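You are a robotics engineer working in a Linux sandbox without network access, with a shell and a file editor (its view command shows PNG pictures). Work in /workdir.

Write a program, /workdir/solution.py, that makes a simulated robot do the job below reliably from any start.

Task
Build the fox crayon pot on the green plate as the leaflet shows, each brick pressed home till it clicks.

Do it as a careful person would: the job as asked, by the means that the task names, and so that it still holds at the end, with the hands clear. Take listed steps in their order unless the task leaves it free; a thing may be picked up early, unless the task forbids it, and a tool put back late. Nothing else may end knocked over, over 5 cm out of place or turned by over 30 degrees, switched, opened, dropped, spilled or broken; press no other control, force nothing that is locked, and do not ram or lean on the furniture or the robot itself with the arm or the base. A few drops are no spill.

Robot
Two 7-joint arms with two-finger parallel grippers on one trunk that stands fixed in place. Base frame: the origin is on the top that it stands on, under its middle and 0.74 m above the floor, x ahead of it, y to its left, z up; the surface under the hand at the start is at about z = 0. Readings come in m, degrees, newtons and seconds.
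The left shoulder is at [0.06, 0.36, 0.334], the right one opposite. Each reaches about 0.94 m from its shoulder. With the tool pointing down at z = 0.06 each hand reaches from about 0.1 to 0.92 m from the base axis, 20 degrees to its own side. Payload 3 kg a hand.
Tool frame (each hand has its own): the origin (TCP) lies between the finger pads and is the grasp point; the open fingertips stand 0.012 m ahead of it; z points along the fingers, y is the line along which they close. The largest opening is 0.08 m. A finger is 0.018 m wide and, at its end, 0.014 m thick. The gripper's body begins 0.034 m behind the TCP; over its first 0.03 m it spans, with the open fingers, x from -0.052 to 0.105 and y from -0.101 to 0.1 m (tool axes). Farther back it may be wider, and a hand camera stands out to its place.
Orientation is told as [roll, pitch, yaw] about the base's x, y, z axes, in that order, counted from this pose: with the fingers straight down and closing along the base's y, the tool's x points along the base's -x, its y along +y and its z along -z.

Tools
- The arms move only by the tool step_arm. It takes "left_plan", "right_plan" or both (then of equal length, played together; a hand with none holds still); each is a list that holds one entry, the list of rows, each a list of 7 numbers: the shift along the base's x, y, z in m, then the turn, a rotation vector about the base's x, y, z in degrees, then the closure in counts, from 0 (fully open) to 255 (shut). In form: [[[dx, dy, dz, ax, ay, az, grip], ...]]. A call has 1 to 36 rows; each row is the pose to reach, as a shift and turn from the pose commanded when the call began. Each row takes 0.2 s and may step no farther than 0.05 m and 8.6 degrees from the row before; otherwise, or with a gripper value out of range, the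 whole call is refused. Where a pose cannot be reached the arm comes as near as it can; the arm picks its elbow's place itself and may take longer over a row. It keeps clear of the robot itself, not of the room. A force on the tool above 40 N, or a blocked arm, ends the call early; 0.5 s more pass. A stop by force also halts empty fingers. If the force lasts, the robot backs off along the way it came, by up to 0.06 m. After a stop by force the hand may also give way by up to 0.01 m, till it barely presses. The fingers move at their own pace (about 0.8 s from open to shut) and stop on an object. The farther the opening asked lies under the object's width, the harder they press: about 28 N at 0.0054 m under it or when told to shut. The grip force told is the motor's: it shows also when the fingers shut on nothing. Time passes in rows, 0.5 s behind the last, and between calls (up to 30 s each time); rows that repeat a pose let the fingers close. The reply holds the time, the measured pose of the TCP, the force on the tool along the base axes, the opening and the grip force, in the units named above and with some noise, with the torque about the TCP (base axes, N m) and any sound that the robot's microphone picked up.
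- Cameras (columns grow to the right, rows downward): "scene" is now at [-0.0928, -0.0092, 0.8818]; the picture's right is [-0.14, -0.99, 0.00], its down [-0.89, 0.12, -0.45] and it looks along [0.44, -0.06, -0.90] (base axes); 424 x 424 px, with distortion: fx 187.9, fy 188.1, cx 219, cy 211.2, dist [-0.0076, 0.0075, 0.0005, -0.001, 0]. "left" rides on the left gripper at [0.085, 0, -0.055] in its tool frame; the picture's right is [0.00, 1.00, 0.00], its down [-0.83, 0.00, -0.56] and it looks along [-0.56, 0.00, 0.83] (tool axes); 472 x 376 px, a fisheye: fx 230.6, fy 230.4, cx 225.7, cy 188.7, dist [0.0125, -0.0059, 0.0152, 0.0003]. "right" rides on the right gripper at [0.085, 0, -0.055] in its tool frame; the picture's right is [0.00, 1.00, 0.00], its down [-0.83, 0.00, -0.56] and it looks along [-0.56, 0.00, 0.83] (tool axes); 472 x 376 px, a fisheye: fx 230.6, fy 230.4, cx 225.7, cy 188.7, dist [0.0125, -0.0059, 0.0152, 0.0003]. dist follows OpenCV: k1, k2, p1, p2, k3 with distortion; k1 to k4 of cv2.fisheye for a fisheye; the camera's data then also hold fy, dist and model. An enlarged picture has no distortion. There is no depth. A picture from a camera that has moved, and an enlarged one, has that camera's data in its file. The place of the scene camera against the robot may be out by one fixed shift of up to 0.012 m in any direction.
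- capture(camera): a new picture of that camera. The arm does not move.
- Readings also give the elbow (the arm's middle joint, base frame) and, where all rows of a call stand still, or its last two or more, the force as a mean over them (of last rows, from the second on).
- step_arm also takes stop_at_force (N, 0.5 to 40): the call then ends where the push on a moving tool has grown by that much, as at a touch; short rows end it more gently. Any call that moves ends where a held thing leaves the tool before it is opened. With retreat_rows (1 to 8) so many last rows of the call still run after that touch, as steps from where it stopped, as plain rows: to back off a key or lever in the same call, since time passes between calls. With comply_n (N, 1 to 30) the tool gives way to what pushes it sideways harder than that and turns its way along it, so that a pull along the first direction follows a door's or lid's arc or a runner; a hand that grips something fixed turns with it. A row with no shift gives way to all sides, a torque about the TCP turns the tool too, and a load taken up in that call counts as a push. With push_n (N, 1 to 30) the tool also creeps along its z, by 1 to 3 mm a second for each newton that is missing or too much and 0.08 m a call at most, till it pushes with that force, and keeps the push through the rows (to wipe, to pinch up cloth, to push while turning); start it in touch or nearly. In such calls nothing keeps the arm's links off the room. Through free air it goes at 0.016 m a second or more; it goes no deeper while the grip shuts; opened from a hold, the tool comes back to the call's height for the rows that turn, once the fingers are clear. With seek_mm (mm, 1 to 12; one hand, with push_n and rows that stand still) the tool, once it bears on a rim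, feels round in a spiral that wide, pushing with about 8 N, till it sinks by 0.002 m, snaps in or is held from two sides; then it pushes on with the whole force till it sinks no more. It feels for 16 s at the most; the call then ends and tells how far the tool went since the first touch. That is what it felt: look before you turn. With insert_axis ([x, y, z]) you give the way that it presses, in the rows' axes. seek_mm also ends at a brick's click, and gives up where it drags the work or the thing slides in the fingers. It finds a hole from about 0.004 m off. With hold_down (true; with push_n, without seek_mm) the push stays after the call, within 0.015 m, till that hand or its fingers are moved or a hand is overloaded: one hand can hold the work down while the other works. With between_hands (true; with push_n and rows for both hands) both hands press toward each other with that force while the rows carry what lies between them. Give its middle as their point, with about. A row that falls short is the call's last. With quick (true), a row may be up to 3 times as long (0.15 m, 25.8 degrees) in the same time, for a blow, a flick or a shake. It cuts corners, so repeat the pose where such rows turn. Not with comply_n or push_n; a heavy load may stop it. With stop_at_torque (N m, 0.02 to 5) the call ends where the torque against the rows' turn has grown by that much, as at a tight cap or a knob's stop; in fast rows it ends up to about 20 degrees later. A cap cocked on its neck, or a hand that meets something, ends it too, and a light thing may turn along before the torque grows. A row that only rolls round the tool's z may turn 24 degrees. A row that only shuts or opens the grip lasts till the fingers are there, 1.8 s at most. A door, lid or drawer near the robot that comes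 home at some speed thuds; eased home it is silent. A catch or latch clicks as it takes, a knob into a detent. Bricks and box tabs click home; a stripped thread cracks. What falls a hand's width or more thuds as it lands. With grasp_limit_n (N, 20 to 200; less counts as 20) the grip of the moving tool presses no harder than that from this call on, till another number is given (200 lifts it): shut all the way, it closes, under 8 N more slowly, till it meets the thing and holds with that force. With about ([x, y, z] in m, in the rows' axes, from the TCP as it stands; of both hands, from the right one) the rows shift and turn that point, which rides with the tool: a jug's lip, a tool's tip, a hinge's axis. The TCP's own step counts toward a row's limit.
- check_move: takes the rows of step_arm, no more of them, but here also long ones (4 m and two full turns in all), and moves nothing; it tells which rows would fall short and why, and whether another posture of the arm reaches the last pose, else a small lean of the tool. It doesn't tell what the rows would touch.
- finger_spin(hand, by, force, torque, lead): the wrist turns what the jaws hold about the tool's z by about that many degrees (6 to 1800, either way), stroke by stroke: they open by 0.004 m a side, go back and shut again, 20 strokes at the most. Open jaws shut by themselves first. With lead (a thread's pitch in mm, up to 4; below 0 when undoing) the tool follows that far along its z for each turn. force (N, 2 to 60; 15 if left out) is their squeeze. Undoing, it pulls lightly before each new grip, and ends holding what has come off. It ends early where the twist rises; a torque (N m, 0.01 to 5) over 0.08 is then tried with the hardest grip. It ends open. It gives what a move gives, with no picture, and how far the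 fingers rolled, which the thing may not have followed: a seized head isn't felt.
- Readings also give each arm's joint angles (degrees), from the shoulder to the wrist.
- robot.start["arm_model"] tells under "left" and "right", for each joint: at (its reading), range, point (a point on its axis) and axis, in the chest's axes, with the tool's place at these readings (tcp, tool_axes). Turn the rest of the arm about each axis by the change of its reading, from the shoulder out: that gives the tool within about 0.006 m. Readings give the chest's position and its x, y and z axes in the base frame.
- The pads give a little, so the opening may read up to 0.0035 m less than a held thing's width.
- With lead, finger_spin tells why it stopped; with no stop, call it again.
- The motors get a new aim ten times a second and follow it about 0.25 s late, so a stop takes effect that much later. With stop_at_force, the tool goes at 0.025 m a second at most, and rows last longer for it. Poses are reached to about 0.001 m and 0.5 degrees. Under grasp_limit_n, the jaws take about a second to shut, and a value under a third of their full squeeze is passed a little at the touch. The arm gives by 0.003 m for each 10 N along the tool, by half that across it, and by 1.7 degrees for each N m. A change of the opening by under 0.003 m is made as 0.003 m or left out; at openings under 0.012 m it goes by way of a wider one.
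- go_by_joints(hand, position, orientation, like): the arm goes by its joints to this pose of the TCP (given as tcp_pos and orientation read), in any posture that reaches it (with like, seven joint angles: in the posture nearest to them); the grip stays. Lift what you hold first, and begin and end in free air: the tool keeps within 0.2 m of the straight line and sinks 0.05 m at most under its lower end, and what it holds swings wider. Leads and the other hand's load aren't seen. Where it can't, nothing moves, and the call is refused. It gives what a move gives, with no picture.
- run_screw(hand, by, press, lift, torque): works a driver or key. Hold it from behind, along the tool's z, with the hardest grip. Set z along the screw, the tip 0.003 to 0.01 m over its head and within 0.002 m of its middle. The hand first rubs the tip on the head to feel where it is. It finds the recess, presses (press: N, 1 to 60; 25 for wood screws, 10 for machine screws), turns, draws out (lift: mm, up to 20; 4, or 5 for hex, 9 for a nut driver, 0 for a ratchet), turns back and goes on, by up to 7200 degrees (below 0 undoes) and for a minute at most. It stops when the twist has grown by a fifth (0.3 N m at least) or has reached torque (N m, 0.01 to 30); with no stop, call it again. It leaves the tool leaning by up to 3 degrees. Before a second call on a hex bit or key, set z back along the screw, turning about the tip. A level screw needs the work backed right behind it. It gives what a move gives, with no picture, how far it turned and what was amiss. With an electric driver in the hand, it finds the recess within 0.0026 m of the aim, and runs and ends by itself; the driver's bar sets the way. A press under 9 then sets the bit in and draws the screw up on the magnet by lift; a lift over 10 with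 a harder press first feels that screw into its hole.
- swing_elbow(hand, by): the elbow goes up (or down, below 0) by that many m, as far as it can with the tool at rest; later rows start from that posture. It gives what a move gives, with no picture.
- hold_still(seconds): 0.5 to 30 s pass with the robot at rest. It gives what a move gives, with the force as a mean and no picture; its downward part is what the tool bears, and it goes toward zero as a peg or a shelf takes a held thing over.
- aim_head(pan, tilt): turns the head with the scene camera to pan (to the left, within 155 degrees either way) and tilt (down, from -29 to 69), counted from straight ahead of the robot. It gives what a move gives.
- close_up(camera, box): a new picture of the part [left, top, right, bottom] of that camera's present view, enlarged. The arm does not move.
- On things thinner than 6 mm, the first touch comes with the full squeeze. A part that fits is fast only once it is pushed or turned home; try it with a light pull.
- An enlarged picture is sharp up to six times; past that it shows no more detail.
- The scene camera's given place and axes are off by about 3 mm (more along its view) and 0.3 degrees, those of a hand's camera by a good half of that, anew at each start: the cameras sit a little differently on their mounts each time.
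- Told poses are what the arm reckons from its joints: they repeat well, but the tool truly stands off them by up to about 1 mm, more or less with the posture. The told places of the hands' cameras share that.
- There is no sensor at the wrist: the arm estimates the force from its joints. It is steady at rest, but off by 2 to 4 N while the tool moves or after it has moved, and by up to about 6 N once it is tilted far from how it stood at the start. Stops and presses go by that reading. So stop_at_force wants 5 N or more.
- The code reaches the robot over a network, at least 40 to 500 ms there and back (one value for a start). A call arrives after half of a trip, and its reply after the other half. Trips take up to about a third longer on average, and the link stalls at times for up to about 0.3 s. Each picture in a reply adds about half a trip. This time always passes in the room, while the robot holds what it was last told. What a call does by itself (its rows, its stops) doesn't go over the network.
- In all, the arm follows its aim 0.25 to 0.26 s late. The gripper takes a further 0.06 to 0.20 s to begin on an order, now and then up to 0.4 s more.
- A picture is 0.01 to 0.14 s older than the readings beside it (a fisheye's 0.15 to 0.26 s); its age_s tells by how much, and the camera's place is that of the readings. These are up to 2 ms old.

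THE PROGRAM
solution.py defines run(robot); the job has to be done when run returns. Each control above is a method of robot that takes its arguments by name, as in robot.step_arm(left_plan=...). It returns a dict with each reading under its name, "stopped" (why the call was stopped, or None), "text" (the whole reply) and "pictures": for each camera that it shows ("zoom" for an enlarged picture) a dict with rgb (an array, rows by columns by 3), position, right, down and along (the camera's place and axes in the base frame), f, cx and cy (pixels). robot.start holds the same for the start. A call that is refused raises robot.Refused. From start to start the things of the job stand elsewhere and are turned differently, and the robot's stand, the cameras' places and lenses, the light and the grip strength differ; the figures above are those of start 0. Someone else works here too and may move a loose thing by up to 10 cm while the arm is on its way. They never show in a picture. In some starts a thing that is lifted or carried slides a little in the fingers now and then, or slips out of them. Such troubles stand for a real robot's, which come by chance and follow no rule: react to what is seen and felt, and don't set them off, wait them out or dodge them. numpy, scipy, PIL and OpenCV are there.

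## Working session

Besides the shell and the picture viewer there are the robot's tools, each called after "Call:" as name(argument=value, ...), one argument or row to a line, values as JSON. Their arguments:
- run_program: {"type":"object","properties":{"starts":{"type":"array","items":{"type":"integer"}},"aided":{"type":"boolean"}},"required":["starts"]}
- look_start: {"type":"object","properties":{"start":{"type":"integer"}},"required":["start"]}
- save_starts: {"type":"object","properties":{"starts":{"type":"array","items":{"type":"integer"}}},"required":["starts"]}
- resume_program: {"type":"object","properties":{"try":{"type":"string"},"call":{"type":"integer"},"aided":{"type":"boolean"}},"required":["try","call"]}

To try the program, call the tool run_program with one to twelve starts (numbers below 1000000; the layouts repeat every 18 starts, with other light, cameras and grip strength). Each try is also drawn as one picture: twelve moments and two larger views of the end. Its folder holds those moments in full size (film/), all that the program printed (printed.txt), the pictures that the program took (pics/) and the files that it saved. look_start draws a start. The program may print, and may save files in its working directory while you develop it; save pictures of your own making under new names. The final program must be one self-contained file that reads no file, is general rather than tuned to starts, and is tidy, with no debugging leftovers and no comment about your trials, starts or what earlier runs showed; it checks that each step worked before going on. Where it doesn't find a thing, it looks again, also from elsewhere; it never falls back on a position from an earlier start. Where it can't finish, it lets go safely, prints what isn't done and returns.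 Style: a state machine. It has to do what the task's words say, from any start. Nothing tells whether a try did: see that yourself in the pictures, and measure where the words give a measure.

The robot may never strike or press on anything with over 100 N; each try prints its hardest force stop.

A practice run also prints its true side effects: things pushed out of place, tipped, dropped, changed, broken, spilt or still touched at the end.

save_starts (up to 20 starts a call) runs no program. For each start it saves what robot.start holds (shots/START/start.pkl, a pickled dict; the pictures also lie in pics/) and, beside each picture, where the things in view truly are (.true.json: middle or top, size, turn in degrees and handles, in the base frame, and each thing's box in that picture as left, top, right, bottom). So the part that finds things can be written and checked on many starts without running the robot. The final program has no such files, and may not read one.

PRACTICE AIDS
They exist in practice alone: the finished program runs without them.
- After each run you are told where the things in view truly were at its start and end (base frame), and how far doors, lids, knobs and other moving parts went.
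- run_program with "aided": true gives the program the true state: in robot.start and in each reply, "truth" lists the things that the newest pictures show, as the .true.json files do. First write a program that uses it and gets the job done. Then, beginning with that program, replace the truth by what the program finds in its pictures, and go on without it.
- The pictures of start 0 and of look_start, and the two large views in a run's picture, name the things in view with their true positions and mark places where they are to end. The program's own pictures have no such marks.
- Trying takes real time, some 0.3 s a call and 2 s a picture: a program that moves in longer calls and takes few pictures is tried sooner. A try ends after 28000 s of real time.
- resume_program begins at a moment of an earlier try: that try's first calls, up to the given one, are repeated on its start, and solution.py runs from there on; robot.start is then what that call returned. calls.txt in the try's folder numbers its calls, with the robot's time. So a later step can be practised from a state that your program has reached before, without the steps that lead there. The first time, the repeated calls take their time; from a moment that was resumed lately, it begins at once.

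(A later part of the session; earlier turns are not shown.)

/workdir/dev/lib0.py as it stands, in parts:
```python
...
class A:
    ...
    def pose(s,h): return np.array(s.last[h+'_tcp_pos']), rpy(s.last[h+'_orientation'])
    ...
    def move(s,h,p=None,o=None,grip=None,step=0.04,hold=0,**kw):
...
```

View /workdir/pics/m.png

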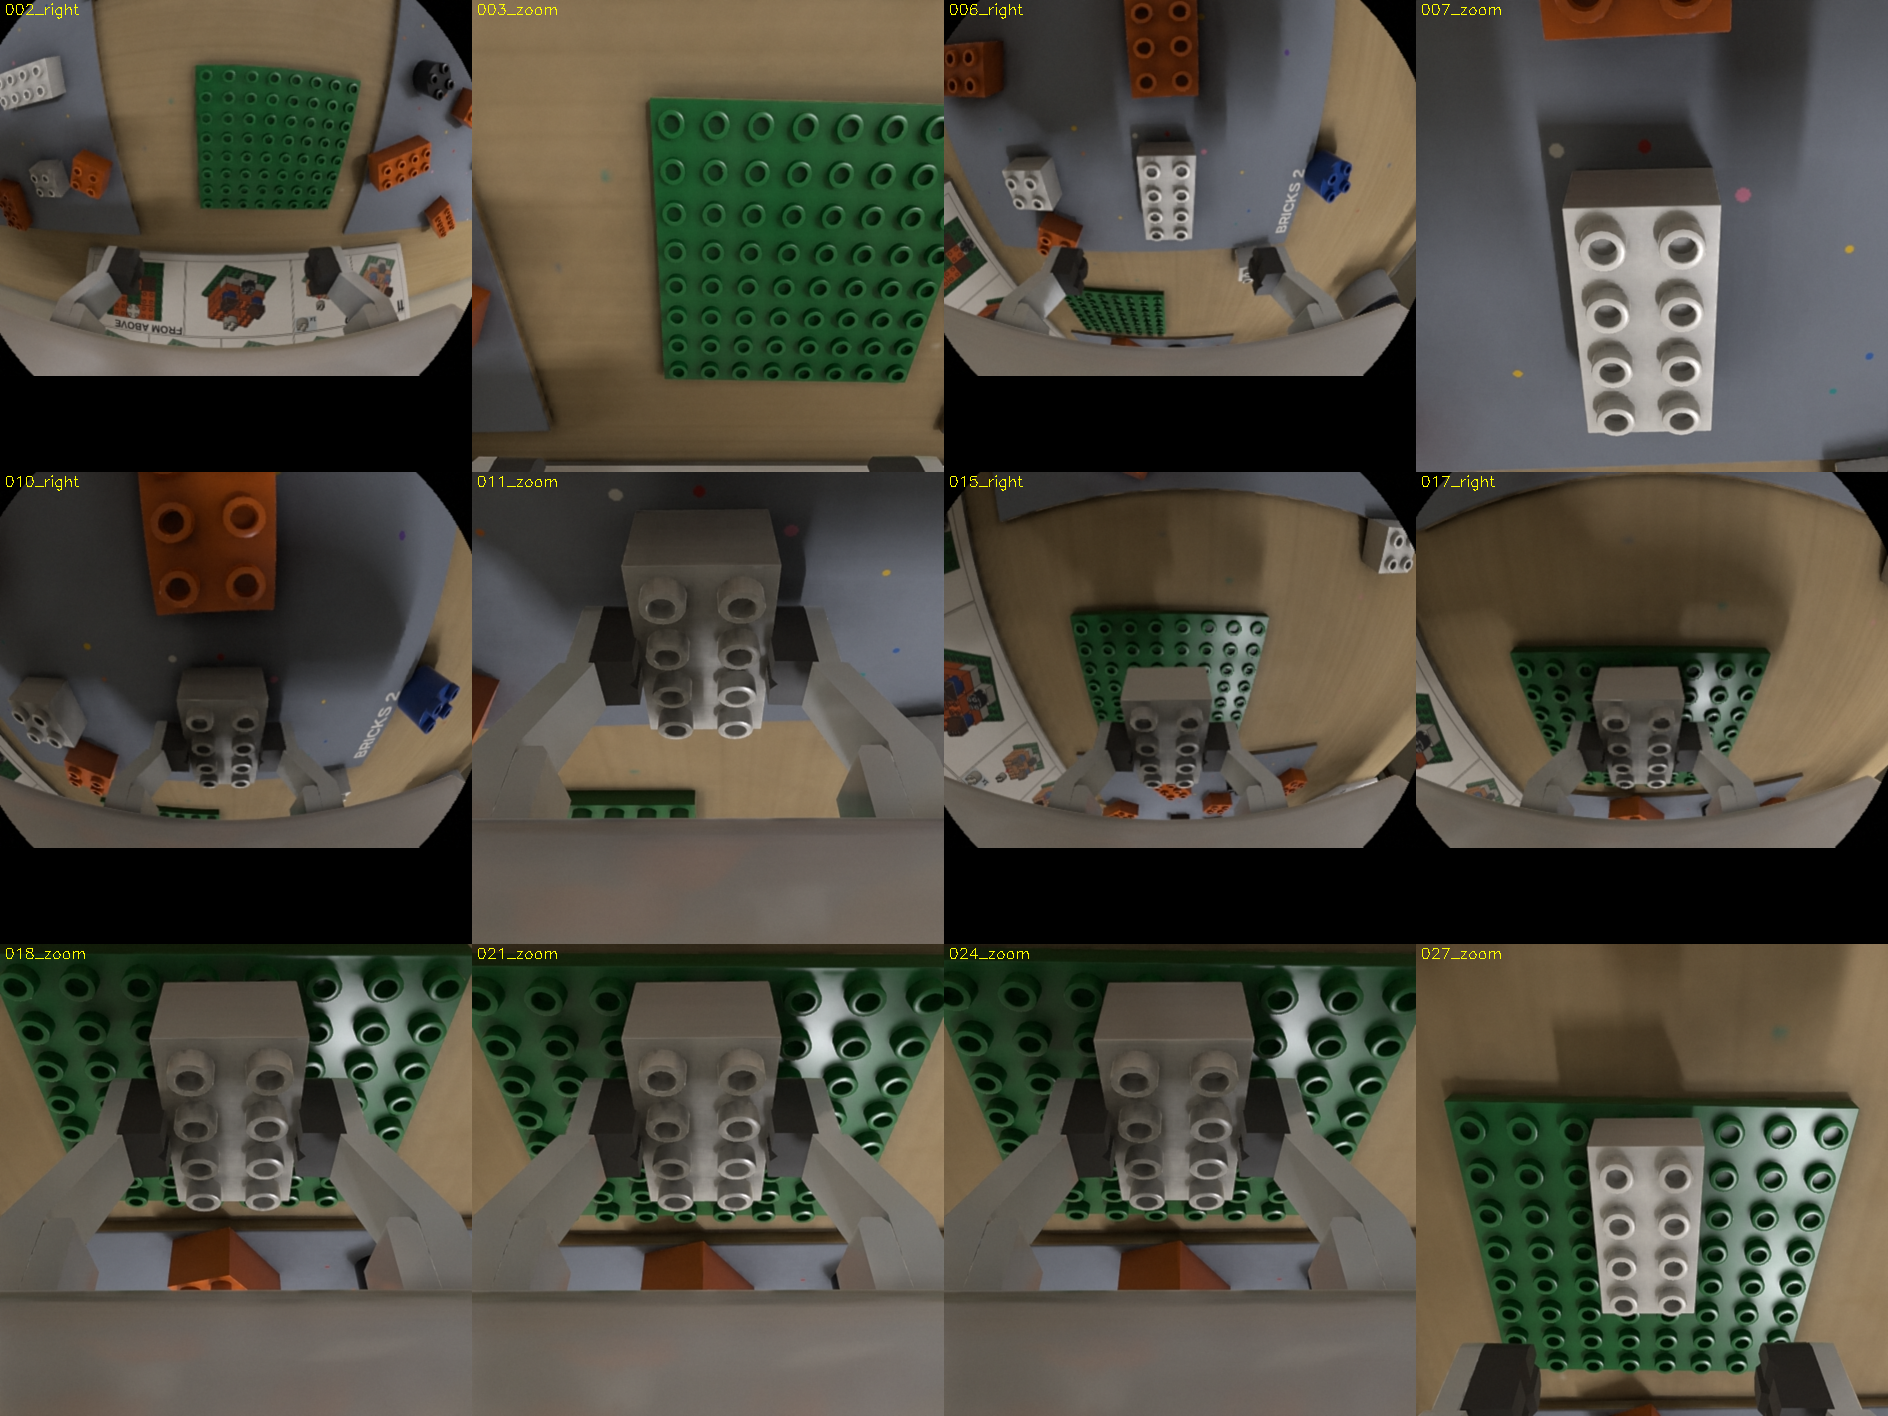

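```bash
cd /workdir; cat dev/lib0.py > solution.py; cat >> solution.py <<'E'
def run(robot):
    a=A(robot)
    for h,s in (('left',1),('right',-1)):
        p,_=a.pose(h); a.move(h,[p[0],p[1],0.33])
        a.move(h,[0.36,s*0.42,0.30],[0,10,0])
    for h,s in (('left',1),('right',-1)):
        for y in (0.42,0.24,0.06):
            a.move(h,[0.36,s*y,0.30],[0,10,0],hold=1)
            robot.capture(camera=h)
            for box in ([150,10,302,140],[150,110,302,240]):
                r=robot.close_up(camera=h,box=box)
                print(r['text'],r['pictures']['zoom']['rgb'].shape)
        a.move(h,[0.36,s*0.42,0.30],[0,10,0])
E
```

```text
(no output)
```

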